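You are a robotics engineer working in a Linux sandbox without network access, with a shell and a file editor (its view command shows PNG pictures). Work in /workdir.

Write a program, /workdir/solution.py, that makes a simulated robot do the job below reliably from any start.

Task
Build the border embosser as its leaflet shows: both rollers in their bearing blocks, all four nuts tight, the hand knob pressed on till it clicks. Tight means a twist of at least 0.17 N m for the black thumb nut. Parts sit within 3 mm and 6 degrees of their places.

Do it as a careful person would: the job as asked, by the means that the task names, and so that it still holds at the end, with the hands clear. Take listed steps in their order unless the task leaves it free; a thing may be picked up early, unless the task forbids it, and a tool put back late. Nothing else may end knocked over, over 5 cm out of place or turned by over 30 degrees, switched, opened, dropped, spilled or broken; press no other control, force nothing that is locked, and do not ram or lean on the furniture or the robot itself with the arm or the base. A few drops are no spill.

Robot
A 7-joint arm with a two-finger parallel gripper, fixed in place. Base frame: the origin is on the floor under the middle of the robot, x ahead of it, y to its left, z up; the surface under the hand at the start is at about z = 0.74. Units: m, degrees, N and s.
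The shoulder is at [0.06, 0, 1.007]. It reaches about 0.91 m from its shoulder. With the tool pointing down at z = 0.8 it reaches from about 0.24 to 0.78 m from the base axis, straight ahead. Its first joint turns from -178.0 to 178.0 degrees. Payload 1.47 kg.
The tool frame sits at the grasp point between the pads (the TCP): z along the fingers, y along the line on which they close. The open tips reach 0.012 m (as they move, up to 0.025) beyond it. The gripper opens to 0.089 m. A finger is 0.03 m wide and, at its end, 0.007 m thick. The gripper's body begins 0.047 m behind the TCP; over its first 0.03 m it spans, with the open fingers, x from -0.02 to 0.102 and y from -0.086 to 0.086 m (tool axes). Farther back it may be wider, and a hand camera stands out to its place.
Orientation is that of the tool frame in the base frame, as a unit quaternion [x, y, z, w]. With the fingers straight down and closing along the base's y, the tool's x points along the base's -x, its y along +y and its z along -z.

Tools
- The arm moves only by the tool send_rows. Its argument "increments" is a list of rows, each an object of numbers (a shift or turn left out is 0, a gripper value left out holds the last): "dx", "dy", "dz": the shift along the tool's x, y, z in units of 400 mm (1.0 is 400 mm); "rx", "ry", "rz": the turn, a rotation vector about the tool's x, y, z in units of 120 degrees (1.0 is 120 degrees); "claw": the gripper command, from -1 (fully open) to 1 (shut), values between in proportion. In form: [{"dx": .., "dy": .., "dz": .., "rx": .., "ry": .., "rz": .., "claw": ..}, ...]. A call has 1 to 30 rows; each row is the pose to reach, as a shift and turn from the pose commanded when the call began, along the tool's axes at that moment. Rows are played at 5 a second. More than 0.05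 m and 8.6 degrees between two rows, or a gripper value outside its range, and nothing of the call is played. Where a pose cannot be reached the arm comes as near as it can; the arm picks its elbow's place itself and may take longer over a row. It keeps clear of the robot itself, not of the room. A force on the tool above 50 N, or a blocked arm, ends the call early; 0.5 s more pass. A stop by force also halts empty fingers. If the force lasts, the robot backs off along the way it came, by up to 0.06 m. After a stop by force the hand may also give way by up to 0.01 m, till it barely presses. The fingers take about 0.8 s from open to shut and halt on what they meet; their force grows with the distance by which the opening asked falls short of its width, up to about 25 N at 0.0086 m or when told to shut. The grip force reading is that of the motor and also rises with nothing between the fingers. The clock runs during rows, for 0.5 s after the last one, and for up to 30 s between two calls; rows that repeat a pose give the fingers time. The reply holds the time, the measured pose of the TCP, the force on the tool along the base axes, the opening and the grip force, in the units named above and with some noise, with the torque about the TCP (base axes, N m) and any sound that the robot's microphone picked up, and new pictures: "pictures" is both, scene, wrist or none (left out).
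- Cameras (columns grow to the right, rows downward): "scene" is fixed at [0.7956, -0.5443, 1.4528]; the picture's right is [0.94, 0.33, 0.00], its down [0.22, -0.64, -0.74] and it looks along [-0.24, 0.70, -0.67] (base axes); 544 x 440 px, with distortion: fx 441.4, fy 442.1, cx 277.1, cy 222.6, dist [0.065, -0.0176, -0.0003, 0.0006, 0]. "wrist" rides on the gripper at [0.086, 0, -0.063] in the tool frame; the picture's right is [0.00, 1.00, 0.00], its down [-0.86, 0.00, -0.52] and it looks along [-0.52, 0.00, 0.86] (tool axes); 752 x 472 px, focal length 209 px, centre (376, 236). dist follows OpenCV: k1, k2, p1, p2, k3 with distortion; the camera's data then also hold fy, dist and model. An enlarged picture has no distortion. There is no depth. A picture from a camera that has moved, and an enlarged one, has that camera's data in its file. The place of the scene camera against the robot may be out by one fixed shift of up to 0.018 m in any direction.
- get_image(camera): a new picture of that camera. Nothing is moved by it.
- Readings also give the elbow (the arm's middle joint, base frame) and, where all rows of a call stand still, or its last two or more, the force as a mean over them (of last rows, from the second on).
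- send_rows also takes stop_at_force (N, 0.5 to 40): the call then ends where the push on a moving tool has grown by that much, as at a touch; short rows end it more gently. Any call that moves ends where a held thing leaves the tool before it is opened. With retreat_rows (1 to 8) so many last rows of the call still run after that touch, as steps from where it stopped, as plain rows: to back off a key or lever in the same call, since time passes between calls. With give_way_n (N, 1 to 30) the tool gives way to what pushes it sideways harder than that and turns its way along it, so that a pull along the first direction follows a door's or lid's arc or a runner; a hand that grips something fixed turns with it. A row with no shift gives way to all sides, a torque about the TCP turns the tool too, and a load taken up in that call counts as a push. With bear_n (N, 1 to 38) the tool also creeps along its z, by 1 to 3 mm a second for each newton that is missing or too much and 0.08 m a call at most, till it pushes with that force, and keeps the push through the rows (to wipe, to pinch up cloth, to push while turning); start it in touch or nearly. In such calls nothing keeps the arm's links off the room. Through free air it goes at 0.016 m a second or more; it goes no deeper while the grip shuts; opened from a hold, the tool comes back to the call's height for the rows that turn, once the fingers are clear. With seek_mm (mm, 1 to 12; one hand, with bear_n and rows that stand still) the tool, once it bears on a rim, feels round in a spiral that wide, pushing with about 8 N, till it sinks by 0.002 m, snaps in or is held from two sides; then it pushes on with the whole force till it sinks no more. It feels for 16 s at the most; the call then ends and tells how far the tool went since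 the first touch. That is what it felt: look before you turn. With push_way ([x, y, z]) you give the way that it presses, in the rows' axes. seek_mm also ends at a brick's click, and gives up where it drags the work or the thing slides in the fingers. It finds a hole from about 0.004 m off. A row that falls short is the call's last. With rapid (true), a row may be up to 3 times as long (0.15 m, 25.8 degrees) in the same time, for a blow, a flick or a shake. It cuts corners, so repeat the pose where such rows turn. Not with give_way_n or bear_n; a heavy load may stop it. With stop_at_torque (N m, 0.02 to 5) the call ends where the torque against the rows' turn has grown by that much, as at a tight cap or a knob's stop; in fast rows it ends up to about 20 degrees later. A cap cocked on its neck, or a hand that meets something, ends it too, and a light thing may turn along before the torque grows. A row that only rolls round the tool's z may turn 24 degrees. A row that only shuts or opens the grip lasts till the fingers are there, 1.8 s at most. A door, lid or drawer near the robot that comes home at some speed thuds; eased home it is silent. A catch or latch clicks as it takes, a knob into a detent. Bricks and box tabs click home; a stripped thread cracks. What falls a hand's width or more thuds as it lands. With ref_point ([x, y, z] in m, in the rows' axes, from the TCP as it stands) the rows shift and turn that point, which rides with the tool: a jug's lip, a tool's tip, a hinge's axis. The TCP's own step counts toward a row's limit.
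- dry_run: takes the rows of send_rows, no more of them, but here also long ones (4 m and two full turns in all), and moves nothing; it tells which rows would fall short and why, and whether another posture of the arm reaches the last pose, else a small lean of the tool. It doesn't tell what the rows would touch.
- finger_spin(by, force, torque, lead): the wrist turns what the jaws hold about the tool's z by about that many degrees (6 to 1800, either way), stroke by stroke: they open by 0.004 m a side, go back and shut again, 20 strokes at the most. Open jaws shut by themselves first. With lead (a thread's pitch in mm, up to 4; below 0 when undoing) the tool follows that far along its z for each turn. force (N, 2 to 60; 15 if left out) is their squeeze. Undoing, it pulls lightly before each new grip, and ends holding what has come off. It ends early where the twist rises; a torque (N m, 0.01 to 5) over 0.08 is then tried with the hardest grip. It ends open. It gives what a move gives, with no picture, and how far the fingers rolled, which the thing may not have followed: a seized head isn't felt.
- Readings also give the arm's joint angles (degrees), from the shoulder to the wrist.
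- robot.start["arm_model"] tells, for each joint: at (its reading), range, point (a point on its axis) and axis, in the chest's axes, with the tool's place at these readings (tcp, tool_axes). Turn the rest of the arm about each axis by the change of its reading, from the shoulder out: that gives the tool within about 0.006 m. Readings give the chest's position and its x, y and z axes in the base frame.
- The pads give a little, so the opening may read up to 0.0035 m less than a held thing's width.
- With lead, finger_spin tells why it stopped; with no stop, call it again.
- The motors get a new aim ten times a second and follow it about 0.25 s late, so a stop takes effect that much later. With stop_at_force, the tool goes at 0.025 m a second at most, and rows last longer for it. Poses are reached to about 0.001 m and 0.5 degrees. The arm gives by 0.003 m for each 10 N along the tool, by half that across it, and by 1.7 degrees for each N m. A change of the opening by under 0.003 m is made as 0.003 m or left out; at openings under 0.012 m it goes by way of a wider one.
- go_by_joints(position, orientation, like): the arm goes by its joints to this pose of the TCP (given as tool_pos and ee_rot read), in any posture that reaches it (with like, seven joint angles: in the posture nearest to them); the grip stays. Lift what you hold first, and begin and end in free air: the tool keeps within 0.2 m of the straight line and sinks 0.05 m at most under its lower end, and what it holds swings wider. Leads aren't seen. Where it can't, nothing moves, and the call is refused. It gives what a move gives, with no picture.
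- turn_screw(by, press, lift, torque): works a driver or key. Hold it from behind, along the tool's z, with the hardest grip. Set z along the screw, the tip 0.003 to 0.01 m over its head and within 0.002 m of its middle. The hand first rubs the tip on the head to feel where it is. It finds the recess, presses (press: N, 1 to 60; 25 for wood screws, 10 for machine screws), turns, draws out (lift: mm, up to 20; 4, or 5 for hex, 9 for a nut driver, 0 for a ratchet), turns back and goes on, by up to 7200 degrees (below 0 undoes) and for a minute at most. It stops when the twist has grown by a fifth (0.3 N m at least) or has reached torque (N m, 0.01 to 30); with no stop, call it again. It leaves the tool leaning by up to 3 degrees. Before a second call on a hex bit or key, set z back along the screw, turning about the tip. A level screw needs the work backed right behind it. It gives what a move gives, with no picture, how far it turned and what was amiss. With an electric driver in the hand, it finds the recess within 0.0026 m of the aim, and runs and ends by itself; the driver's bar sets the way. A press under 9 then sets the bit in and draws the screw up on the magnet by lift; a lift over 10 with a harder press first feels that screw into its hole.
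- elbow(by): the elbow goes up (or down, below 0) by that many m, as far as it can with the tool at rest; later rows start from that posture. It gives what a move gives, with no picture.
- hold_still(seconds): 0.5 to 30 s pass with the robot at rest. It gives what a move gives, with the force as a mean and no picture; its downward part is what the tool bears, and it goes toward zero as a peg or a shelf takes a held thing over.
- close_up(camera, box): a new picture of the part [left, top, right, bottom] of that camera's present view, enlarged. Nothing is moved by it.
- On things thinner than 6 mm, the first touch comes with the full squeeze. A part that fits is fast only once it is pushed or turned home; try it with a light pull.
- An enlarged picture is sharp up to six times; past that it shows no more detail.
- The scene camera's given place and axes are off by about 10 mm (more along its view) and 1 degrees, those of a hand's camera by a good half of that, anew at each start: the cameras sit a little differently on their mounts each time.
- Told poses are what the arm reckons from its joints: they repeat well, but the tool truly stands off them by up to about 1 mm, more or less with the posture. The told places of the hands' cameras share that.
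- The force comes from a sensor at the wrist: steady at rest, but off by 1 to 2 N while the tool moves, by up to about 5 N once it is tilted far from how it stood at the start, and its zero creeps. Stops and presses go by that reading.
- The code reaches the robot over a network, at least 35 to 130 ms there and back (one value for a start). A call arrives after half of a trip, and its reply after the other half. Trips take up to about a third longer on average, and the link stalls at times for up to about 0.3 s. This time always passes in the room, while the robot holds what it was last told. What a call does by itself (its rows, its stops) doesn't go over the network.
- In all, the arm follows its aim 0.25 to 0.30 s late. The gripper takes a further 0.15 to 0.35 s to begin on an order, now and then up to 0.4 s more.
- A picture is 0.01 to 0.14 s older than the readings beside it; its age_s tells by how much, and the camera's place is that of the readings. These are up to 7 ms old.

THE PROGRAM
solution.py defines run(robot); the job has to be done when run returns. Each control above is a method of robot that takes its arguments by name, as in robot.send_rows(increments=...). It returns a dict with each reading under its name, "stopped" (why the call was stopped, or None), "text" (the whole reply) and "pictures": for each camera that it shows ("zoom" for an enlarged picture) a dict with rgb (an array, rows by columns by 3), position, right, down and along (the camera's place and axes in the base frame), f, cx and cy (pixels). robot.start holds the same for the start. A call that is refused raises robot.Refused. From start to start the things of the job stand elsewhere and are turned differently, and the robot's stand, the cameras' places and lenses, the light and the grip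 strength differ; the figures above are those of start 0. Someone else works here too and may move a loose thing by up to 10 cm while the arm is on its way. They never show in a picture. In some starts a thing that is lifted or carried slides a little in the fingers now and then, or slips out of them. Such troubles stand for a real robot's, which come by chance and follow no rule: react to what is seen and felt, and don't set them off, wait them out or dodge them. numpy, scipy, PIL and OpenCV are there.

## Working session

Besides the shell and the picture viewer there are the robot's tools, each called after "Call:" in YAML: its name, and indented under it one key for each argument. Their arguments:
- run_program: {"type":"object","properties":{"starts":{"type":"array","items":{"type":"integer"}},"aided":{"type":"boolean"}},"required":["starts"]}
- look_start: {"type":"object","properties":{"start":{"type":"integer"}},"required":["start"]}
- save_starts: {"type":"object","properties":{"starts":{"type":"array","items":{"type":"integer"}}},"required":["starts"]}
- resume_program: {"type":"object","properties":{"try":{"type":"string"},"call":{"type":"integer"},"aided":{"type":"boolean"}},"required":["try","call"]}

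Start 0 reads:
time_s: 0.0
tool_pos: [0.4381, 0.3048, 1.0148]
ee_rot: [0.0, 1.0, 0.0, 0.0]
ft_force: [0.0, 0.0, 0.0]
moment: [0.0, 0.0, 0.0]
grip_width: 0.0889
grip_force: 0.0
joint angles: [35.9, 1.6, 3.0, 107.1, -0.1, 71.3, -141.0]
elbow: [0.1079, 0.0381, 1.2979]
chest position: [0.0, -0.0, 1.0071]
chest axes: [[1.0, 0.0, 0.0], [0.0, 1.0, 0.0], [0.0, 0.0, 1.0]]
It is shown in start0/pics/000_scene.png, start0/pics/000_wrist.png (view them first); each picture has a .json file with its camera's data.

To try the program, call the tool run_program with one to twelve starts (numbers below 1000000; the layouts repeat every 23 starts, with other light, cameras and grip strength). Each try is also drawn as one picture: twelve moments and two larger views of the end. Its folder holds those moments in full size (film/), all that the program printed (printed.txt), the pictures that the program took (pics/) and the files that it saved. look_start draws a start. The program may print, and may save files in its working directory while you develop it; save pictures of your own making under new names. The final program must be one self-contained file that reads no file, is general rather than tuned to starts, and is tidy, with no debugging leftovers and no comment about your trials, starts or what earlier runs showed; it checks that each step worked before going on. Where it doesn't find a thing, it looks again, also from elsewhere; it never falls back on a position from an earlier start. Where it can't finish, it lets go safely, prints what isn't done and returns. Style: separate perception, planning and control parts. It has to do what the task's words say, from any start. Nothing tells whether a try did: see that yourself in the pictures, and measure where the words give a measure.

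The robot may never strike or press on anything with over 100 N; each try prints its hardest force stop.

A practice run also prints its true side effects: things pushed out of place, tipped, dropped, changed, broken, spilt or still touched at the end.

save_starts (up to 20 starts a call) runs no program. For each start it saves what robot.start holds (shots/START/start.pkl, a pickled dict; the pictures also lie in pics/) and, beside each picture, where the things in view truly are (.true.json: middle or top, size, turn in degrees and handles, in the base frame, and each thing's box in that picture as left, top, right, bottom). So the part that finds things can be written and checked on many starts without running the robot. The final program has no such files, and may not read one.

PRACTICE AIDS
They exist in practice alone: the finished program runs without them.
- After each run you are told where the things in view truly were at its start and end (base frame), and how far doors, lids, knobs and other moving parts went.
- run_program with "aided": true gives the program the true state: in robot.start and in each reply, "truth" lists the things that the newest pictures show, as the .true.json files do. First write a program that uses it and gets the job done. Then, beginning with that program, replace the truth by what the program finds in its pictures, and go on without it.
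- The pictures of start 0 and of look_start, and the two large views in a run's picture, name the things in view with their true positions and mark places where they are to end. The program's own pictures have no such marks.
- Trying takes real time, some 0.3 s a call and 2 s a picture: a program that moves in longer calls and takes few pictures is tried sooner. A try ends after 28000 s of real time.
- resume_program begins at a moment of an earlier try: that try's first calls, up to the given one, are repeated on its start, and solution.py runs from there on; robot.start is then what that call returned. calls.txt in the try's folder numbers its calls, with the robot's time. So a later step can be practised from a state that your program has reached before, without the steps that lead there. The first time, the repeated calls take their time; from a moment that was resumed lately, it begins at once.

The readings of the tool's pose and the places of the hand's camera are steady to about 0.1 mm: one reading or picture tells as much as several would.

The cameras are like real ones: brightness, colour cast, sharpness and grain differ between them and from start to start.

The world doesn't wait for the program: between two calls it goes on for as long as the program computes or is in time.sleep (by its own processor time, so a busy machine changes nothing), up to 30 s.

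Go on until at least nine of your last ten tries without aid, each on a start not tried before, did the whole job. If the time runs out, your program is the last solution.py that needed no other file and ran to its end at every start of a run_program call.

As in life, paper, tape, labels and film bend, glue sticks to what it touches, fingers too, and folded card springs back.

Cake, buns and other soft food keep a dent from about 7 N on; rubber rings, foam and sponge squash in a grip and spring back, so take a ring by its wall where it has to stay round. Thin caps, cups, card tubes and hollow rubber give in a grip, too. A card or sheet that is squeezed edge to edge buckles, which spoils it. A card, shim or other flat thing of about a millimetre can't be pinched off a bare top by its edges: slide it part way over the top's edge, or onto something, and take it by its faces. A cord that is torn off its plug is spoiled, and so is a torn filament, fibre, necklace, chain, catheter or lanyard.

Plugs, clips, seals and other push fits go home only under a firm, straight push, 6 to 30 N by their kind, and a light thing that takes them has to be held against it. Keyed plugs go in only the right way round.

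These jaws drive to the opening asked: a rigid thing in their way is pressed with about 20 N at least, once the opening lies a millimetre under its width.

```bash
cd /workdir; ls -laR . | head -50; cat start0/pics/*.json; nproc; free -g; python3 -V; pip list 2>/dev/null | head -80
```

```text
.:
total 16
drwxr-xr-x  4 agent agent 4096 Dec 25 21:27 .
drwxr-xr-x 22 root  root  4096 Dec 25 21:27 ..
drwxr-xr-x  2 agent agent 4096 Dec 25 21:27 pics
drwxr-xr-x  3 agent agent 4096 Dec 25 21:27 start0

./pics:
total 8
drwxr-xr-x 2 agent agent 4096 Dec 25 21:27 .
drwxr-xr-x 4 agent agent 4096 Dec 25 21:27 ..

./start0:
total 12
drwxr-xr-x 3 agent agent 4096 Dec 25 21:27 .
drwxr-xr-x 4 agent agent 4096 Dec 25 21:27 ..
drwxr-xr-x 2 agent agent 4096 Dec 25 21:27 pics

./start0/pics:
total 824
drwxr-xr-x 2 agent agent   4096 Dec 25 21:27 .
drwxr-xr-x 3 agent agent   4096 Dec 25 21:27 ..
-rw-r--r-- 1 agent agent    275 Jan  1  1970 000_scene.json
-rw-r--r-- 1 agent agent 376214 Jan  1  1970 000_scene.png
-rw-r--r-- 1 agent agent    197 Jan  1  1970 000_wrist.json
-rw-r--r-- 1 agent agent 449682 Jan  1  1970 000_wrist.png
{"position": [0.7956, -0.5443, 1.4528], "right": [0.9448, 0.3277, 0.0], "down": [0.2203, -0.6354, -0.7401], "along": [-0.2425, 0.6992, -0.6725], "f": 441.4, "cx": 277.1, "cy": 222.6, "fy": 442.1, "dist": [0.065, -0.0176, -0.0003, 0.0006, 0], "model": "radial", "age_s": 0.09}{"position": [0.3523, 0.3045, 1.0794], "right": [-0.0001, 1.0, -0.0005], "down": [0.8562, 0.0004, 0.5167], "along": [0.5167, -0.0003, -0.8562], "f": 208.6, "cx": 376.0, "cy": 236.0, "age_s": 0.042}2
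               total        used        free      shared  buff/cache   available
Mem:               3           0           3           0           0           3
Swap:              0           0           0
Python 3.13.15
```

View /workdir/start0/pics/000_scene.png

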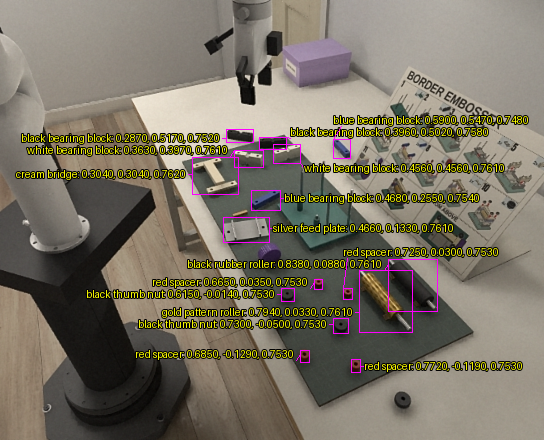

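View /workdir/start0/pics/000_wrist.png

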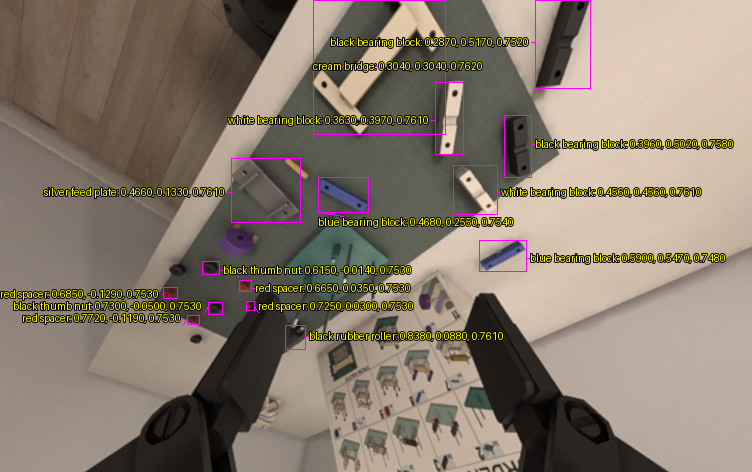

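Call:
save_starts:
  starts: [0,1,2,3,4,5,6,7,8,9,10,11]

```text
shots/0: start.pkl, pics/000_scene.true.json, pics/000_wrist.true.json
shots/1: start.pkl, pics/000_scene.true.json, pics/000_wrist.true.json
shots/2: start.pkl, pics/000_scene.true.json, pics/000_wrist.true.json
shots/3: start.pkl, pics/000_scene.true.json, pics/000_wrist.true.json
shots/4: start.pkl, pics/000_scene.true.json, pics/000_wrist.true.json
shots/5: start.pkl, pics/000_scene.true.json, pics/000_wrist.true.json
shots/6: start.pkl, pics/000_scene.true.json, pics/000_wrist.true.json
shots/7: start.pkl, pics/000_scene.true.json, pics/000_wrist.true.json
shots/8: start.pkl, pics/000_scene.true.json, pics/000_wrist.true.json
shots/9: start.pkl, pics/000_scene.true.json, pics/000_wrist.true.json
shots/10: start.pkl, pics/000_scene.true.json, pics/000_wrist.true.json
shots/11: start.pkl, pics/000_scene.true.json, pics/000_wrist.true.json
```

```bash
cd /workdir; python3 -c "
import numpy, scipy, cv2, PIL; print(numpy.__version__, scipy.__version__, cv2.__version__, PIL.__version__)"; python3 -m pip list 2>/dev/null | head -50; which gcc g++ cc clang; df -h .
```

```text
2.3.5 1.16.1 4.12.0 12.3.0
Filesystem      Size  Used Avail Use% Mounted on
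/dev/vda        252G  1.4G   80G   2% /which: no gcc in (/usr/local/sbin:/usr/local/bin:/usr/sbin:/usr/bin:/sbin:/bin)
which: no g++ in (/usr/local/sbin:/usr/local/bin:/usr/sbin:/usr/bin:/sbin:/bin)
which: no cc in (/usr/local/sbin:/usr/local/bin:/usr/sbin:/usr/bin:/sbin:/bin)
which: no clang in (/usr/local/sbin:/usr/local/bin:/usr/sbin:/usr/bin:/sbin:/bin)
```

```bash
cd /workdir; ls shots/0 shots/0/pics; cat shots/0/pics/000_scene.true.json; echo; cat shots/0/pics/000_wrist.true.json; python3 -c "
import pickle
s=pickle.load(open('shots/0/start.pkl','rb'))
for k,v in s.items():
    if k=='pictures':
        for c,p in v.items(): print(c,{a:(b if a!='rgb' else b.shape) for a,b in p.items()})
    else: print(k,':',v)
"
```

```text
shots/0:
pics
start.pkl

shots/0/pics:
000_scene.json
000_scene.png
000_scene.true.json
000_wrist.json
000_wrist.png
000_wrist.true.json
{"time_s": 0.0, "things": [{"name": "black bearing block", "centre": [0.287, 0.517, 0.752], "size": [0.016, 0.078, 0.024], "yaw": -88.0, "tilt": 0, "foot_top_z": [0.74, 0.764], "box": [226, 129, 253, 142]}, {"name": "black bearing block", "centre": [0.396, 0.502, 0.758], "size": [0.016, 0.078, 0.024], "yaw": -65.0, "tilt": 0, "foot_top_z": [0.746, 0.77], "box": [259, 137, 286, 149]}, {"name": "white bearing block", "centre": [0.456, 0.456, 0.761], "size": [0.016, 0.078, 0.031], "yaw": -45.0, "tilt": 0, "foot_top_z": [0.746, 0.777], "box": [273, 144, 300, 163]}, {"name": "white bearing block", "centre": [0.363, 0.397, 0.761], "size": [0.016, 0.078, 0.031], "yaw": 92.0, "tilt": 0, "foot_top_z": [0.746, 0.777], "box": [234, 150, 263, 167]}, {"name": "blue bearing block", "centre": [0.59, 0.547, 0.748], "size": [0.016, 0.078, 0.016], "yaw": 41.0, "tilt": 0, "foot_top_z": [0.74, 0.756], "box": [333, 139, 350, 158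]}, {"name": "blue bearing block", "centre": [0.468, 0.255, 0.754], "size": [0.016, 0.078, 0.016], "yaw": 149.0, "tilt": 0, "foot_top_z": [0.746, 0.762], "box": [251, 190, 280, 210]}, {"name": "black rubber roller", "centre": [0.838, 0.088, 0.761], "size": [0.029, 0.029, 0.138], "yaw": -135.0, "tilt": 90, "foot_top_z": [0.746, 0.775], "box": [388, 259, 437, 311]}, {"name": "gold pattern roller", "centre": [0.794, 0.033, 0.761], "size": [0.029, 0.029, 0.155], "yaw": -136.0, "tilt": 90, "foot_top_z": [0.746, 0.775], "box": [359, 270, 412, 332]}, {"name": "silver feed plate", "centre": [0.466, 0.133, 0.761], "size": [0.098, 0.05, 0.014], "yaw": 33.0, "tilt": 13, "foot_top_z": [0.746, 0.776], "box": [223, 217, 269, 242]}, {"name": "cream bridge", "centre": [0.304, 0.304, 0.762], "size": [0.138, 0.078, 0.016], "yaw": -45.0, "tilt": 0, "foot_top_z": [0.754, 0.77], "box": [192, 157, 238, 194]}, {"name": "red spacer", "centre": [0.665, 0.035, 0.753], "size": [0.016, 0.016, 0.014], "yaw": -45.0, "tilt": 0, "foot_top_z": [0.746, 0.76], "box": [314, 279, 322, 289]}, {"name": "red spacer", "centre": [0.725, 0.03, 0.753], "size": [0.016, 0.016, 0.014], "yaw": -160.0, "tilt": 0, "foot_top_z": [0.746, 0.76], "box": [343, 288, 352, 299]}, {"name": "red spacer", "centre": [0.685, -0.129, 0.753], "size": [0.016, 0.016, 0.014], "yaw": -168.0, "tilt": 0, "foot_top_z": [0.746, 0.76], "box": [300, 350, 309, 362]}, {"name": "red spacer", "centre": [0.772, -0.119, 0.753], "size": [0.016, 0.016, 0.014], "yaw": 102.0, "tilt": 0, "foot_top_z": [0.746, 0.76], "box": [351, 359, 360, 372]}, {"name": "black thumb nut", "centre": [0.615, -0.014, 0.753], "size": [0.025, 0.025, 0.015], "yaw": -45.0, "tilt": 0, "foot_top_z": [0.746, 0.761], "box": [281, 288, 294, 301]}, {"name": "black thumb nut", "centre":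 [0.73, -0.05, 0.753], "size": [0.025, 0.025, 0.015], "yaw": -16.0, "tilt": 0, "foot_top_z": [0.746, 0.761], "box": [333, 318, 348, 333]}]}
{"time_s": 0.0, "things": [{"name": "black bearing block", "centre": [0.287, 0.517, 0.752], "size": [0.016, 0.078, 0.024], "yaw": -88.0, "tilt": 0, "foot_top_z": [0.74, 0.764], "box": [535, 0, 590, 88]}, {"name": "black bearing block", "centre": [0.396, 0.502, 0.758], "size": [0.016, 0.078, 0.024], "yaw": -65.0, "tilt": 0, "foot_top_z": [0.746, 0.77], "box": [504, 115, 531, 177]}, {"name": "white bearing block", "centre": [0.456, 0.456, 0.761], "size": [0.016, 0.078, 0.031], "yaw": -45.0, "tilt": 0, "foot_top_z": [0.746, 0.777], "box": [453, 165, 497, 214]}, {"name": "white bearing block", "centre": [0.363, 0.397, 0.761], "size": [0.016, 0.078, 0.031], "yaw": 92.0, "tilt": 0, "foot_top_z": [0.746, 0.777], "box": [435, 82, 463, 154]}, {"name": "blue bearing block", "centre": [0.59, 0.547, 0.748], "size": [0.016, 0.078, 0.016], "yaw": 41.0, "tilt": 0, "foot_top_z": [0.74, 0.756], "box": [479, 240, 526, 271]}, {"name": "blue bearing block", "centre": [0.468, 0.255, 0.754], "size": [0.016, 0.078, 0.016], "yaw": 149.0, "tilt": 0, "foot_top_z": [0.746, 0.762], "box": [318, 177, 368, 212]}, {"name": "black rubber roller", "centre": [0.838, 0.088, 0.761], "size": [0.029, 0.029, 0.138], "yaw": -135.0, "tilt": 90, "foot_top_z": [0.746, 0.775], "box": [285, 325, 305, 349]}, {"name": "gold pattern roller", "centre": [0.794, 0.033, 0.761], "size": [0.029, 0.029, 0.155], "yaw": -136.0, "tilt": 90, "foot_top_z": [0.746, 0.775]}, {"name": "silver feed plate", "centre": [0.466, 0.133, 0.761], "size": [0.098, 0.05, 0.014], "yaw": 33.0, "tilt": 13, "foot_top_z": [0.746, 0.776], "box": [231, 158, 300, 222]}, {"name": "cream bridge", "centre": [0.304, 0.304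, 0.762], "size": [0.138, 0.078, 0.016], "yaw": -45.0, "tilt": 0, "foot_top_z": [0.754, 0.77], "box": [313, 0, 445, 134]}, {"name": "red spacer", "centre": [0.665, 0.035, 0.753], "size": [0.016, 0.016, 0.014], "yaw": -45.0, "tilt": 0, "foot_top_z": [0.746, 0.76], "box": [239, 280, 251, 291]}, {"name": "red spacer", "centre": [0.725, 0.03, 0.753], "size": [0.016, 0.016, 0.014], "yaw": -160.0, "tilt": 0, "foot_top_z": [0.746, 0.76], "box": [246, 301, 254, 310]}, {"name": "red spacer", "centre": [0.685, -0.129, 0.753], "size": [0.016, 0.016, 0.014], "yaw": -168.0, "tilt": 0, "foot_top_z": [0.746, 0.76], "box": [163, 287, 177, 298]}, {"name": "red spacer", "centre": [0.772, -0.119, 0.753], "size": [0.016, 0.016, 0.014], "yaw": 102.0, "tilt": 0, "foot_top_z": [0.746, 0.76], "box": [187, 315, 199, 324]}, {"name": "black thumb nut", "centre": [0.615, -0.014, 0.753], "size": [0.025, 0.025, 0.015], "yaw": -45.0, "tilt": 0, "foot_top_z": [0.746, 0.761], "box": [202, 261, 219, 274]}, {"name": "black thumb nut", "centre": [0.73, -0.05, 0.753], "size": [0.025, 0.025, 0.015], "yaw": -16.0, "tilt": 0, "foot_top_z": [0.746, 0.761], "box": [208, 302, 222, 314]}]}stopped : None
text : time_s: 0.0
tool_pos: [0.4381, 0.3048, 1.0148]
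ee_rot: [0.0, 1.0, 0.0, 0.0]
ft_force: [0.0, 0.0, 0.0]
moment: [0.0, 0.0, 0.0]
grip_width: 0.0889
grip_force: 0.0
joint angles: [35.9, 1.6, 3.0, 107.1, -0.1, 71.3, -141.0]
elbow: [0.1079, 0.0381, 1.2979]
chest position: [0.0, -0.0, 1.0071]
chest axes: [[1.0, 0.0, 0.0], [0.0, 1.0, 0.0], [0.0, 0.0, 1.0]]
time_s : 0.0
tool_pos : [0.4381, 0.3048, 1.0148]
ee_rot : [0.0, 1.0, 0.0, 0.0]
ft_force : [0.0, 0.0, 0.0]
moment : [0.0, 0.0, 0.0]
grip_width : 0.0889
grip_force : 0.0
joint angles : [35.9, 1.6, 3.0, 107.1, -0.1, 71.3, -141.0]
elbow : [0.1079, 0.0381, 1.2979]
chest position : [0.0, -0.0, 1.0071]
chest axes : [[1.0, 0.0, 0.0], [0.0, 1.0, 0.0], [0.0, 0.0, 1.0]]
scene {'position': array([ 0.7956, -0.5443,  1.4528]), 'right': array([0.9448, 0.3277, 0.    ]), 'down': array([ 0.2203, -0.6354, -0.7401]), 'along': array([-0.2425,  0.6992, -0.6725]), 'f': 441.4, 'cx': 277.1, 'cy': 222.6, 'fy': 442.1, 'dist': array([ 0.065 , -0.0176, -0.0003,  0.0006,  0.    ]), 'model': 'radial', 'age_s': 0.09, 'rgb': (440, 544, 3)}
wrist {'position': array([0.3523, 0.3045, 1.0794]), 'right': array([-1.e-04,  1.e+00, -5.e-04]), 'down': array([8.562e-01, 4.000e-04, 5.167e-01]), 'along': array([ 5.167e-01, -3.000e-04, -8.562e-01]), 'f': 208.6, 'cx': 376.0, 'cy': 236.0, 'age_s': 0.042, 'rgb': (472, 752, 3)}
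arm_model : {'at': [35.9, 1.63, 3.03, 107.14, -0.09, 71.26, -141.02], 'range': [[-175.0, 175.0], [-116.0, 118.0], [-175.0, 175.0], [-3.0, 181.0], [-175.0, 175.0], [-95.0, 178.0], [-175.0, 175.0]], 'point': [[0.06, 0.0, 0.0], [0.06, 0.0, 0.0], [0.0668, 0.0049, 0.2929], [0.1076, 0.0379, 0.2914], [0.3792, 0.2573, 0.2546], [0.3792, 0.2573, 0.2546], [0.4383, 0.3051, 0.1575]], 'axis': [[0.0, 0.0, 1.0], [-0.5864, 0.81, 0.0], [0.0231, 0.0167, 0.9996], [-0.6284, 0.7779, 0.0015], [0.7363, 0.5953, -0.3217], [-0.6288, 0.7776, 0.0], [-0.0004, -0.0003, -1.0]], 'slides': [False, False, False, False, False, False, False], 'tcp': [0.4382, 0.3051, 0.0077], 'tool_axes': [[-1.0, 0.0005, 0.0004], [0.0005, 1.0, -0.0003], [-0.0004, -0.0003, -1.0]]}
```

```bash
cd /workdir; mkdir -p view; python3 -c "
import pickle, numpy as np, cv2
ims=[]
for i in range(12):
    s=pickle.load(open(f'shots/{i}/start.pkl','rb'))
    ims.append(s['pictures']['scene']['rgb'][:,:,::-1])
    print(i,s['tool_pos'],s['ee_rot'],s['pictures']['scene']['position'],s['pictures']['scene']['rgb'].shape, s['pictures']['wrist']['rgb'].shape)
cv2.imwrite('view/scenes.png',np.vstack([np.hstack(ims[r*3:r*3+3]) for r in range(4)]))
"
```

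```text
0 [0.4381, 0.3048, 1.0148] [0.0, 1.0, 0.0, 0.0] [ 0.7956 -0.5443  1.4528] (440, 544, 3) (472, 752, 3)
1 [0.4627, 0.0118, 0.9922] [-0.001, 1.0, 0.0, 0.0] [ 0.4973 -0.7179  1.8375] (440, 544, 3) (472, 752, 3)
2 [0.4422, -0.1368, 1.0285] [-0.001, 1.0, 0.0, 0.0] [ 0.6498 -0.3307  1.6399] (440, 544, 3) (472, 752, 3)
3 [0.3042, 0.2292, 0.9881] [-0.001, 1.0, -0.001, -0.001] [ 0.7398 -0.5025  1.4162] (440, 544, 3) (472, 752, 3)
4 [0.3875, 0.367, 1.0834] [0.001, 1.0, -0.001, 0.0] [ 0.8301 -0.3675  1.4557] (440, 544, 3) (472, 752, 3)
5 [0.2695, 0.2841, 0.995] [0.0, 1.0, 0.001, 0.0] [ 0.5619 -0.5344  1.3975] (440, 544, 3) (472, 752, 3)
6 [0.126, 0.4508, 1.0329] [0.0, 1.0, 0.0, 0.0] [ 0.5406 -0.5121  1.3589] (440, 544, 3) (472, 752, 3)
7 [0.446, -0.1242, 1.0458] [0.0, 1.0, 0.0, 0.0] [0.1954 0.0893 1.7826] (440, 544, 3) (472, 752, 3)
8 [0.4747, 0.0509, 1.0065] [0.0, 1.0, -0.001, 0.0] [ 0.8728 -0.2099  1.5016] (440, 544, 3) (472, 752, 3)
9 [0.508, 0.0127, 1.0279] [-0.001, 1.0, 0.0, 0.001] [-0.181   0.4681  1.5146] (440, 544, 3) (472, 752, 3)
10 [0.1755, 0.3865, 0.999] [-0.001, 1.0, -0.001, 0.0] [ 0.4141 -0.3748  1.5685] (440, 544, 3) (472, 752, 3)
11 [0.3385, 0.1717, 1.0847] [-0.001, 1.0, 0.0, 0.0] [ 0.7303 -0.3335  1.4588] (440, 544, 3) (472, 752, 3)
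```

View /workdir/view/scenes.png

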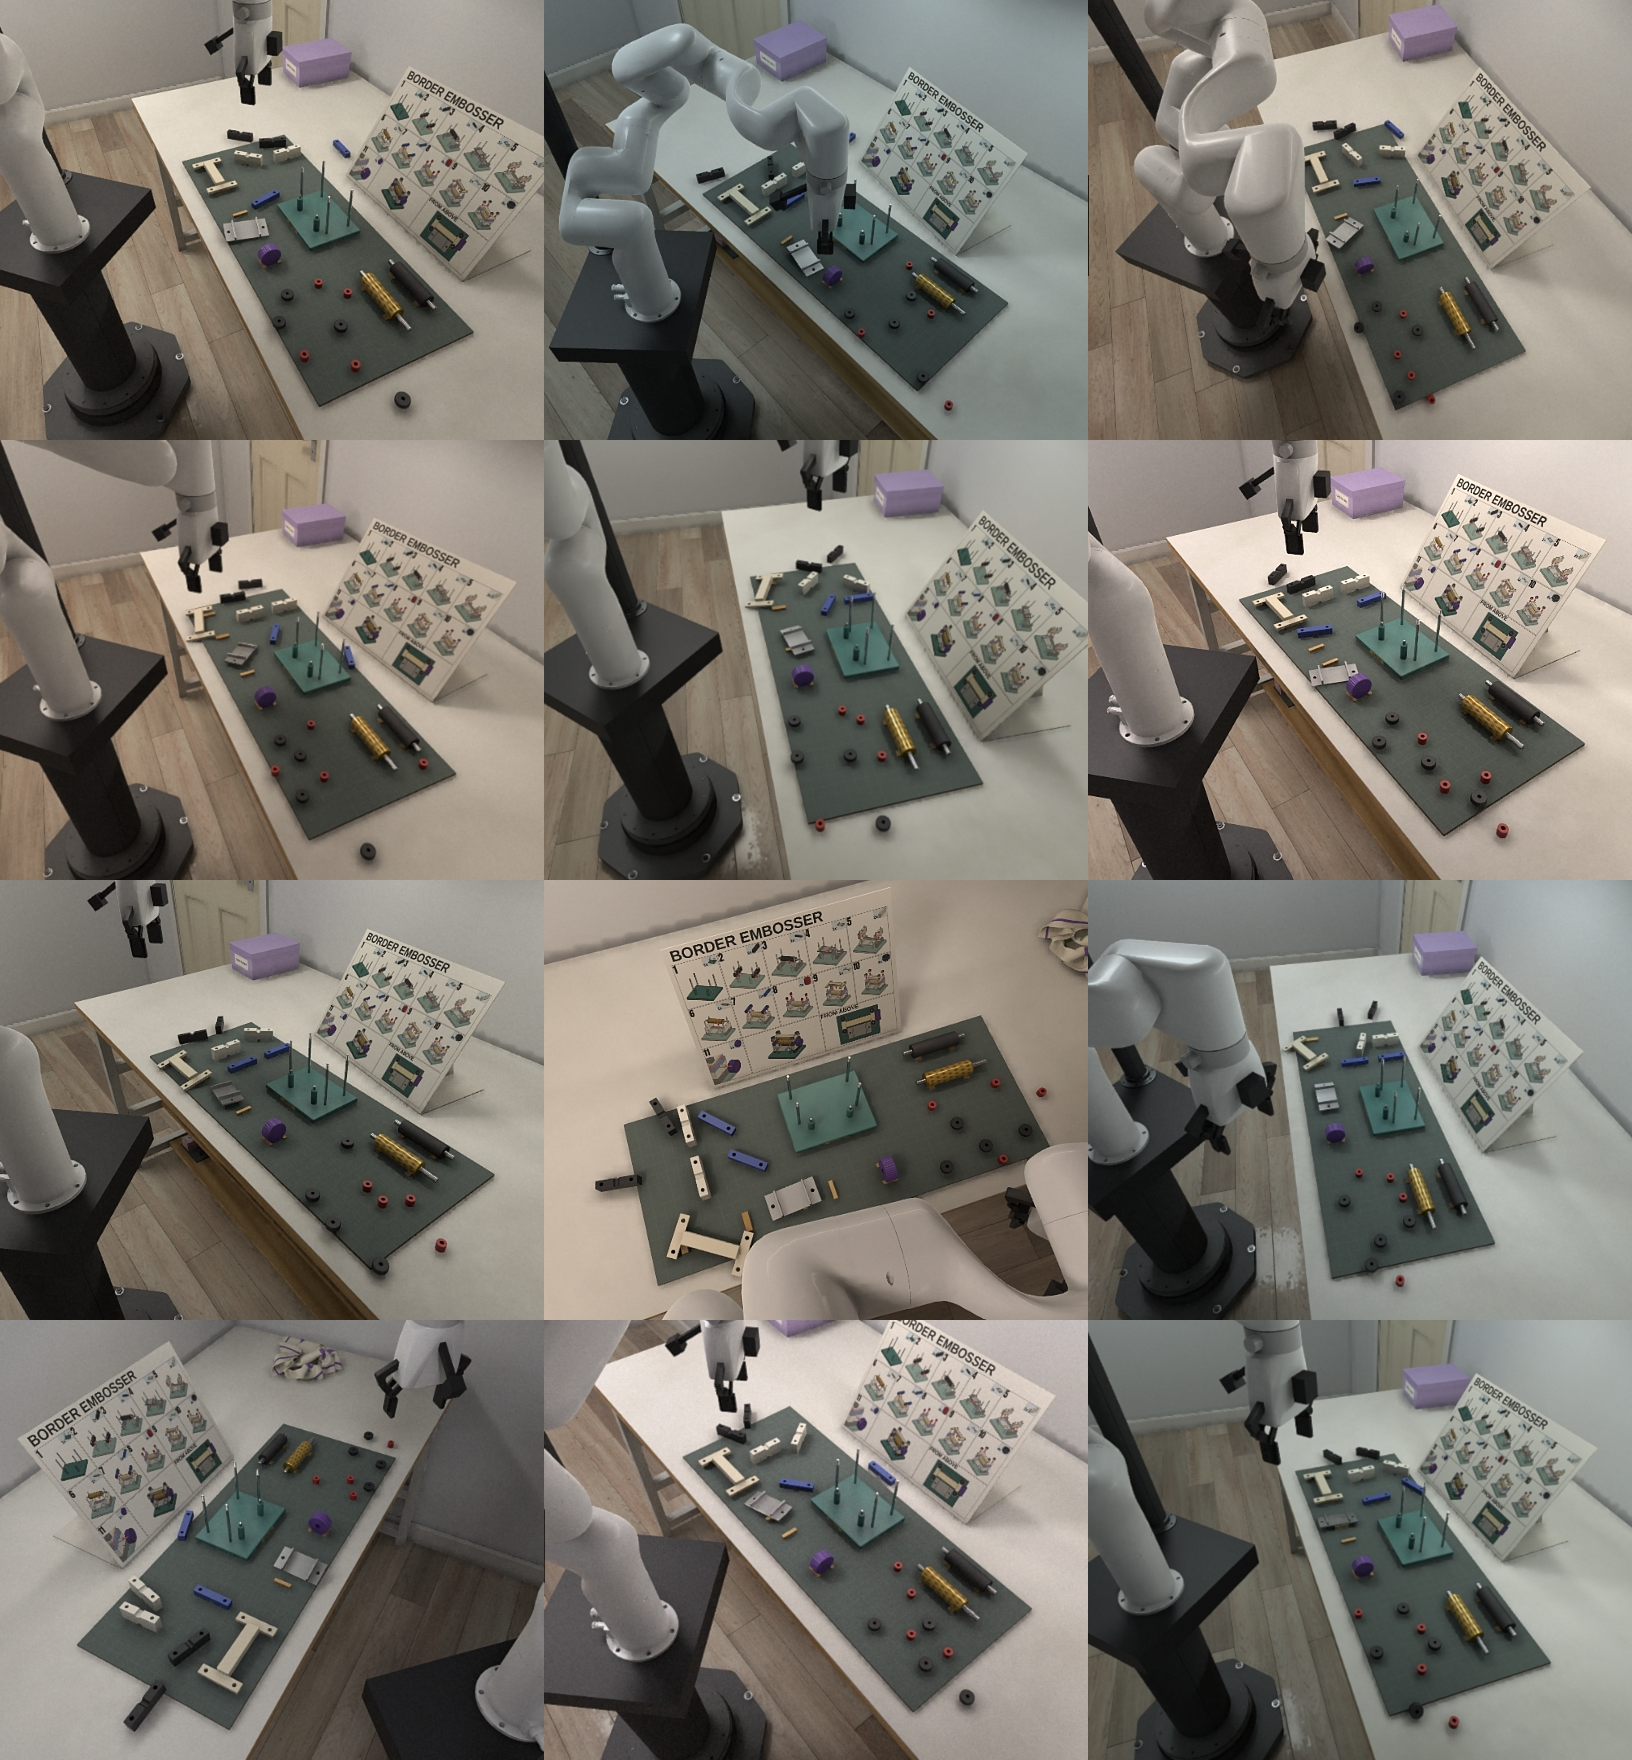

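```bash
cd /workdir; cat > solution.py <<'EOF'
import numpy as np, cv2
def run(robot):
    print(robot.start.get('truth'))
    boxes = {'all':[110,0,370,210],'a':[115,60,215,140],'b':[190,40,290,120],'c':[260,20,360,100],'d':[130,120,230,205],'e':[200,90,300,185],'f':[260,70,360,165],
             'base':[220,170,340,275],'knob':[310,260,380,320],'roll':[350,140,460,220],'feed':[200,280,310,350],'bridge':[110,320,220,400],'blocks':[40,210,230,330],'nuts':[370,190,510,300]}
    for k,b in boxes.items():
        r = robot.close_up(camera='scene', box=b)
        p = r['pictures']['zoom']
        print(k, {a:(v if a!='rgb' else v.shape) for a,v in p.items()}, r['time_s'])
        cv2.imwrite(f'z_{k}.png', p['rgb'][:,:,::-1])
    print(r['text'])
EOF
```

```text
(no output)
```

Call:
run_program:
  starts: [7]
  aided: true

```text
start 7: the program crashed; ended at 0 s after 1 calls; force stops 0; side effects: none; picture: runs/002_start7/film.png
truly, at the start (base frame, m): black bearing block middle [0.417, 0.544, 0.758], turned 150.0 degrees; black bearing block middle [0.268, 0.548, 0.756], turned 34.0 degrees; white bearing block middle [0.421, 0.491, 0.761], turned -45.0 degrees; white bearing block middle [0.343, 0.414, 0.761], turned -45.0 degrees; blue bearing block middle [0.453, 0.444, 0.754], turned -2.0 degrees; blue bearing block middle [0.413, 0.352, 0.754], turned 5.0 degrees; black rubber roller middle [0.803, 0.124, 0.761], turned -135.0 degrees; gold pattern roller middle [0.759, 0.068, 0.761], turned -135.0 degrees; silver feed plate middle [0.386, 0.241, 0.759], turned 137.0 degrees; cream bridge middle [0.245, 0.335, 0.76], turned -78.0 degrees; red spacer middle [0.779, -0.021, 0.753], turned 149.0 degrees; red spacer middle [0.632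, -0.086, 0.753], turned 125.0 degrees; red spacer middle [0.676, 0.076, 0.753], turned -159.0 degrees; red spacer middle [0.804, -0.111, 0.747], turned -37.0 degrees; black thumb nut middle [0.57, 0.004, 0.753], turned 85.0 degrees; black thumb nut middle [0.643, -0.048, 0.753], turned -49.0 degrees
truly, at the end (base frame, m): black bearing block middle [0.417, 0.544, 0.758], turned 150.0 degrees; black bearing block middle [0.268, 0.548, 0.756], turned 34.0 degrees; white bearing block middle [0.421, 0.491, 0.761], turned -45.0 degrees; white bearing block middle [0.343, 0.414, 0.761], turned -45.0 degrees; blue bearing block middle [0.453, 0.444, 0.754], turned -2.0 degrees; blue bearing block middle [0.413, 0.352, 0.754], turned 5.0 degrees; black rubber roller middle [0.803, 0.124, 0.761], turned -135.0 degrees; gold pattern roller middle [0.759, 0.068, 0.761], turned -135.0 degrees; silver feed plate middle [0.386, 0.241, 0.759], turned 137.0 degrees; cream bridge middle [0.245, 0.335, 0.76], turned -78.0 degrees; red spacer middle [0.779, -0.021, 0.753], turned 149.0 degrees; red spacer middle [0.632, -0.086, 0.753], turned 125.0 degrees; red spacer middle [0.676, 0.076, 0.753], turned -159.0 degrees; red spacer middle [0.804, -0.111, 0.747], turned -37.0 degrees; black thumb nut middle [0.57, 0.004, 0.753], turned 85.0 degrees; black thumb nut middle [0.643, -0.048, 0.753], turned -49.0 degrees
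: [0.421, 0.491, 0.761], 'size': [0.016, 0.078, 0.031], 'yaw': -45.0, 'tilt': 0, 'foot_top_z': [0.746, 0.777]}, {'name': 'white bearing block', 'centre': [0.343, 0.414, 0.761], 'size': [0.016, 0.078, 0.031], 'yaw': -45.0, 'tilt': 0, 'foot_top_z': [0.746, 0.777]}, {'name': 'blue bearing block', 'centre': [0.453, 0.444, 0.754], 'size': [0.016, 0.078, 0.016], 'yaw': -2.0, 'tilt': 0, 'foot_top_z': [0.746, 0.762]}, {'name': 'blue bearing block', 'centre': [0.413, 0.352, 0.754], 'size': [0.016, 0.078, 0.016], 'yaw': 5.0, 'tilt': 0, 'foot_top_z': [0.746, 0.762]}, {'name': 'black rubber roller', 'centre': [0.803, 0.124, 0.761], 'size': [0.029, 0.029, 0.138], 'yaw': -135.0, 'tilt': 90, 'foot_top_z': [0.746, 0.775]}, {'name': 'gold pattern roller', 'centre': [0.759, 0.068, 0.761], 'size': [0.029, 0.029, 0.155], 'yaw': -135.0, 'tilt': 90, 'foot_top_z': [0.746, 0.775]}, {'name': 'silver feed plate', 'centre': [0.386, 0.241, 0.759], 'size': [0.098, 0.05, 0.014], 'yaw': 137.0, 'tilt': 7, 'foot_top_z': [0.746, 0.773]}, {'name': 'cream bridge', 'centre': [0.245, 0.335, 0.76], 'size': [0.138, 0.078, 0.016], 'yaw': -78.0, 'tilt': 11, 'foot_top_z': [0.74, 0.781]}, {'name': 'red spacer', 'centre': [0.779, -0.021, 0.753], 'size': [0.016, 0.016, 0.014], 'yaw': 149.0, 'tilt': 0, 'foot_top_z': [0.746, 0.76]}, {'name': 'red spacer', 'centre': [0.632, -0.086, 0.753], 'size': [0.016, 0.016, 0.014], 'yaw': 125.0, 'tilt': 0, 'foot_top_z': [0.746, 0.76]}, {'name': 'red spacer', 'centre': [0.676, 0.076, 0.753], 'size': [0.016, 0.016, 0.014], 'yaw': -159.0, 'tilt': 0, 'foot_top_z': [0.746, 0.76]}, {'name': 'red spacer', 'centre': [0.804, -0.111, 0.747], 'size': [0.016, 0.016, 0.014], 'yaw': -37.0, 'tilt': 0, 'foot_top_z': [0.74, 0.754]}, {'name': 'black thumb nut', 'centre': [0.57, 0.004, 0.753], 'size':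 [0.025, 0.025, 0.015], 'yaw': 85.0, 'tilt': 0, 'foot_top_z': [0.746, 0.761]}, {'name': 'black thumb nut', 'centre': [0.643, -0.048, 0.753], 'size': [0.025, 0.025, 0.015], 'yaw': -49.0, 'tilt': 0, 'foot_top_z': [0.746, 0.761]}]
Traceback (most recent call last):
  File "solution.py", line 9, in run
    print(k, {a:(v if a!='rgb' else v.shape) for a,v in p.items()}, r['time_s'])
                                                                    ~^^^^^^^^^^
KeyError: 'time_s'
```

```bash
cd /workdir; sed -i "s/, r\['time_s'\])/)/; /robot.start.get/d" solution.py; ls -R runs
```

```text
runs:
002_start7

runs/002_start7:
calls.txt
film
film.png
pics
printed.txt
solution.py

runs/002_start7/film:
00_0s.png
01_0s.png
02_0s.png
03_0s.png
04_0s.png
05_0s.png
06_0s.png
07_0s.png
08_0s.png
09_0s.png
10_0s.png
11_0s.png

runs/002_start7/pics:
000_scene.json
000_scene.png
000_wrist.json
000_wrist.png
001_zoom.json
001_zoom.png
```

Call:
run_program:
  starts: [7]
  aided: true

```text
start 7: the program ran to its end; ended at 2 s after 14 calls; force stops 0; side effects: none; picture: runs/003_start7/film.png
truly, at the start (base frame, m): black bearing block middle [0.417, 0.544, 0.758], turned 150.0 degrees; black bearing block middle [0.268, 0.548, 0.756], turned 34.0 degrees; white bearing block middle [0.421, 0.491, 0.761], turned -45.0 degrees; white bearing block middle [0.343, 0.414, 0.761], turned -45.0 degrees; blue bearing block middle [0.453, 0.444, 0.754], turned -2.0 degrees; blue bearing block middle [0.413, 0.352, 0.754], turned 5.0 degrees; black rubber roller middle [0.803, 0.124, 0.761], turned -135.0 degrees; gold pattern roller middle [0.759, 0.068, 0.761], turned -135.0 degrees; silver feed plate middle [0.386, 0.241, 0.759], turned 137.0 degrees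; cream bridge middle [0.245, 0.335, 0.76], turned -78.0 degrees; red spacer middle [0.779, -0.021, 0.753], turned 149.0 degrees; red spacer middle [0.632, -0.086, 0.753], turned 125.0 degrees; red spacer middle [0.676, 0.076, 0.753], turned -159.0 degrees; red spacer middle [0.804, -0.111, 0.747], turned -37.0 degrees; black thumb nut middle [0.57, 0.004, 0.753], turned 85.0 degrees; black thumb nut middle [0.643, -0.048, 0.753], turned -49.0 degrees
truly, at the end (base frame, m): black bearing block middle [0.417, 0.544, 0.758], turned 150.0 degrees; black bearing block middle [0.268, 0.548, 0.756], turned 34.0 degrees; white bearing block middle [0.421, 0.491, 0.761], turned -45.0 degrees; white bearing block middle [0.343, 0.414, 0.761], turned -45.0 degrees; blue bearing block middle [0.453, 0.444, 0.754], turned -2.0 degrees; blue bearing block middle [0.413, 0.352, 0.754], turned 5.0 degrees; black rubber roller middle [0.803, 0.124, 0.761], turned -135.0 degrees; gold pattern roller middle [0.759, 0.068, 0.761], turned -135.0 degrees; silver feed plate middle [0.386, 0.241, 0.759], turned 137.0 degrees; cream bridge middle [0.245, 0.335, 0.76], turned -78.0 degrees; red spacer middle [0.779, -0.021, 0.753], turned 149.0 degrees; red spacer middle [0.632, -0.086, 0.753], turned 125.0 degrees; red spacer middle [0.676, 0.076, 0.753], turned -159.0 degrees; red spacer middle [0.804, -0.111, 0.747], turned -37.0 degrees; black thumb nut middle [0.57, 0.004, 0.753], turned 85.0 degrees; black thumb nut middle [0.643, -0.048, 0.753], turned -49.0 degrees
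1648, -0.9272]), 'f': 2833.6, 'cx': 776.6, 'cy': 532.7, 'age_s': 0.086, 'rgb': (442, 544, 3)}
e {'position': array([0.1954, 0.0893, 1.7826]), 'right': array([ 0.4399, -0.898 ,  0.    ]), 'down': array([-0.8326, -0.4079, -0.3746]), 'along': array([ 0.3364,  0.1648, -0.9272]), 'f': 2542.0, 'cx': 398.4, 'cy': 616.9, 'age_s': 0.083, 'rgb': (442, 544, 3)}
f {'position': array([0.1954, 0.0893, 1.7826]), 'right': array([ 0.4399, -0.898 ,  0.    ]), 'down': array([-0.8326, -0.4079, -0.3746]), 'along': array([ 0.3364,  0.1648, -0.9272]), 'f': 2546.4, 'cx': 118.1, 'cy': 710.5, 'age_s': 0.08, 'rgb': (442, 544, 3)}
base {'position': array([0.1954, 0.0893, 1.7826]), 'right': array([ 0.4399, -0.898 ,  0.    ]), 'down': array([-0.8326, -0.4079, -0.3746]), 'along': array([ 0.3364,  0.1648, -0.9272]), 'f': 2290.6, 'cx': 259.8, 'cy': 221.0, 'age_s': 0.087, 'rgb': (442, 544, 3)}
knob {'position': array([0.1954, 0.0893, 1.7826]), 'right': array([ 0.4399, -0.898 ,  0.    ]), 'down': array([-0.8326, -0.4079, -0.3746]), 'along': array([ 0.3364,  0.1648, -0.9272]), 'f': 4010.8, 'cx': -227.9, 'cy': -275.0, 'age_s': 0.094, 'rgb': (442, 544, 3)}
roll {'position': array([0.1954, 0.0893, 1.7826]), 'right': array([ 0.4399, -0.898 ,  0.    ]), 'down': array([-0.8326, -0.4079, -0.3746]), 'along': array([ 0.3364,  0.1648, -0.9272]), 'f': 2714.7, 'cx': -363.3, 'cy': 432.6, 'age_s': 0.101, 'rgb': (442, 544, 3)}
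feed {'position': array([0.1954, 0.0893, 1.7826]), 'right': array([ 0.4399, -0.898 ,  0.    ]), 'down': array([-0.8326, -0.4079, -0.3746]), 'along': array([ 0.3364,  0.1648, -0.9272]), 'f': 2690.7, 'cx': 381.2, 'cy': -234.9, 'age_s': 0.108, 'rgb': (442, 544, 3)}
bridge {'position': array([0.1954, 0.0893, 1.7826]), 'right': array([ 0.4399, -0.898 ,  0.    ]), 'down': array([-0.8326, -0.4079, -0.3746]), 'along': array([ 0.3364,  0.1648, -0.9272]), 'f': 2706.6, 'cx': 826.6, 'cy': -458.0, 'age_s': 0.115, 'rgb': (442, 544, 3)}
blocks {'position': array([0.1954, 0.0893, 1.7826]), 'right': array([ 0.4399, -0.898 ,  0.    ]), 'down': array([-0.8326, -0.4079, -0.3746]), 'along': array([ 0.3364,  0.1648, -0.9272]), 'f': 1575.8, 'cx': 680.3, 'cy': 83.8, 'age_s': 0.112, 'rgb': (442, 544, 3)}
nuts {'position': array([0.1954, 0.0893, 1.7826]), 'right': array([ 0.4399, -0.898 ,  0.    ]), 'down': array([-0.8326, -0.4079, -0.3746]), 'along': array([ 0.3364,  0.1648, -0.9272]), 'f': 2147.8, 'cx': -366.2, 'cy': 132.5, 'age_s': 0.119, 'rgb': (442, 544, 3)}
3.95 times; it has an f, cx and cy of its own
```

```bash
cd /workdir; ls runs/003_start7 runs/003_start7/*/; python3 -c "
import cv2, numpy as np,glob
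d='runs/003_start7/'
import os
f=lambda k: cv2.imread((glob.glob(d+f'**/z_{k}.png',recursive=True))[0])
cv2.imwrite('view/leaf.png',np.vstack([np.hstack([f(k) for k in 'abc']),np.hstack([f(k) for k in 'def'])]))
cv2.imwrite('view/parts.png',np.vstack([np.hstack([f(k) for k in ['base','knob','roll']]),np.hstack([f(k) for k in ['feed','bridge','blocks']])]))
"
```

```text
runs/003_start7:
calls.txt
film
film.png
pics
printed.txt
solution.py
z_a.png
z_all.png
z_b.png
z_base.png
z_blocks.png
z_bridge.png
z_c.png
z_d.png
z_e.png
z_f.png
z_feed.png
z_knob.png
z_nuts.png
z_roll.png

runs/003_start7/film/:
00_0s.png
01_0s.png
02_0s.png
03_0s.png
04_0s.png
05_0s.png
06_2s.png
07_2s.png
08_2s.png
09_2s.png
10_2s.png
11_2s.png

runs/003_start7/pics/:
000_scene.json
000_scene.png
000_wrist.json
000_wrist.png
001_zoom.json
001_zoom.png
002_zoom.json
002_zoom.png
003_zoom.json
003_zoom.png
004_zoom.json
004_zoom.png
005_zoom.json
005_zoom.png
006_zoom.json
006_zoom.png
007_zoom.json
007_zoom.png
008_zoom.json
008_zoom.png
009_zoom.json
009_zoom.png
010_zoom.json
010_zoom.png
011_zoom.json
011_zoom.png
012_zoom.json
012_zoom.png
013_zoom.json
013_zoom.png
014_zoom.json
014_zoom.png
```

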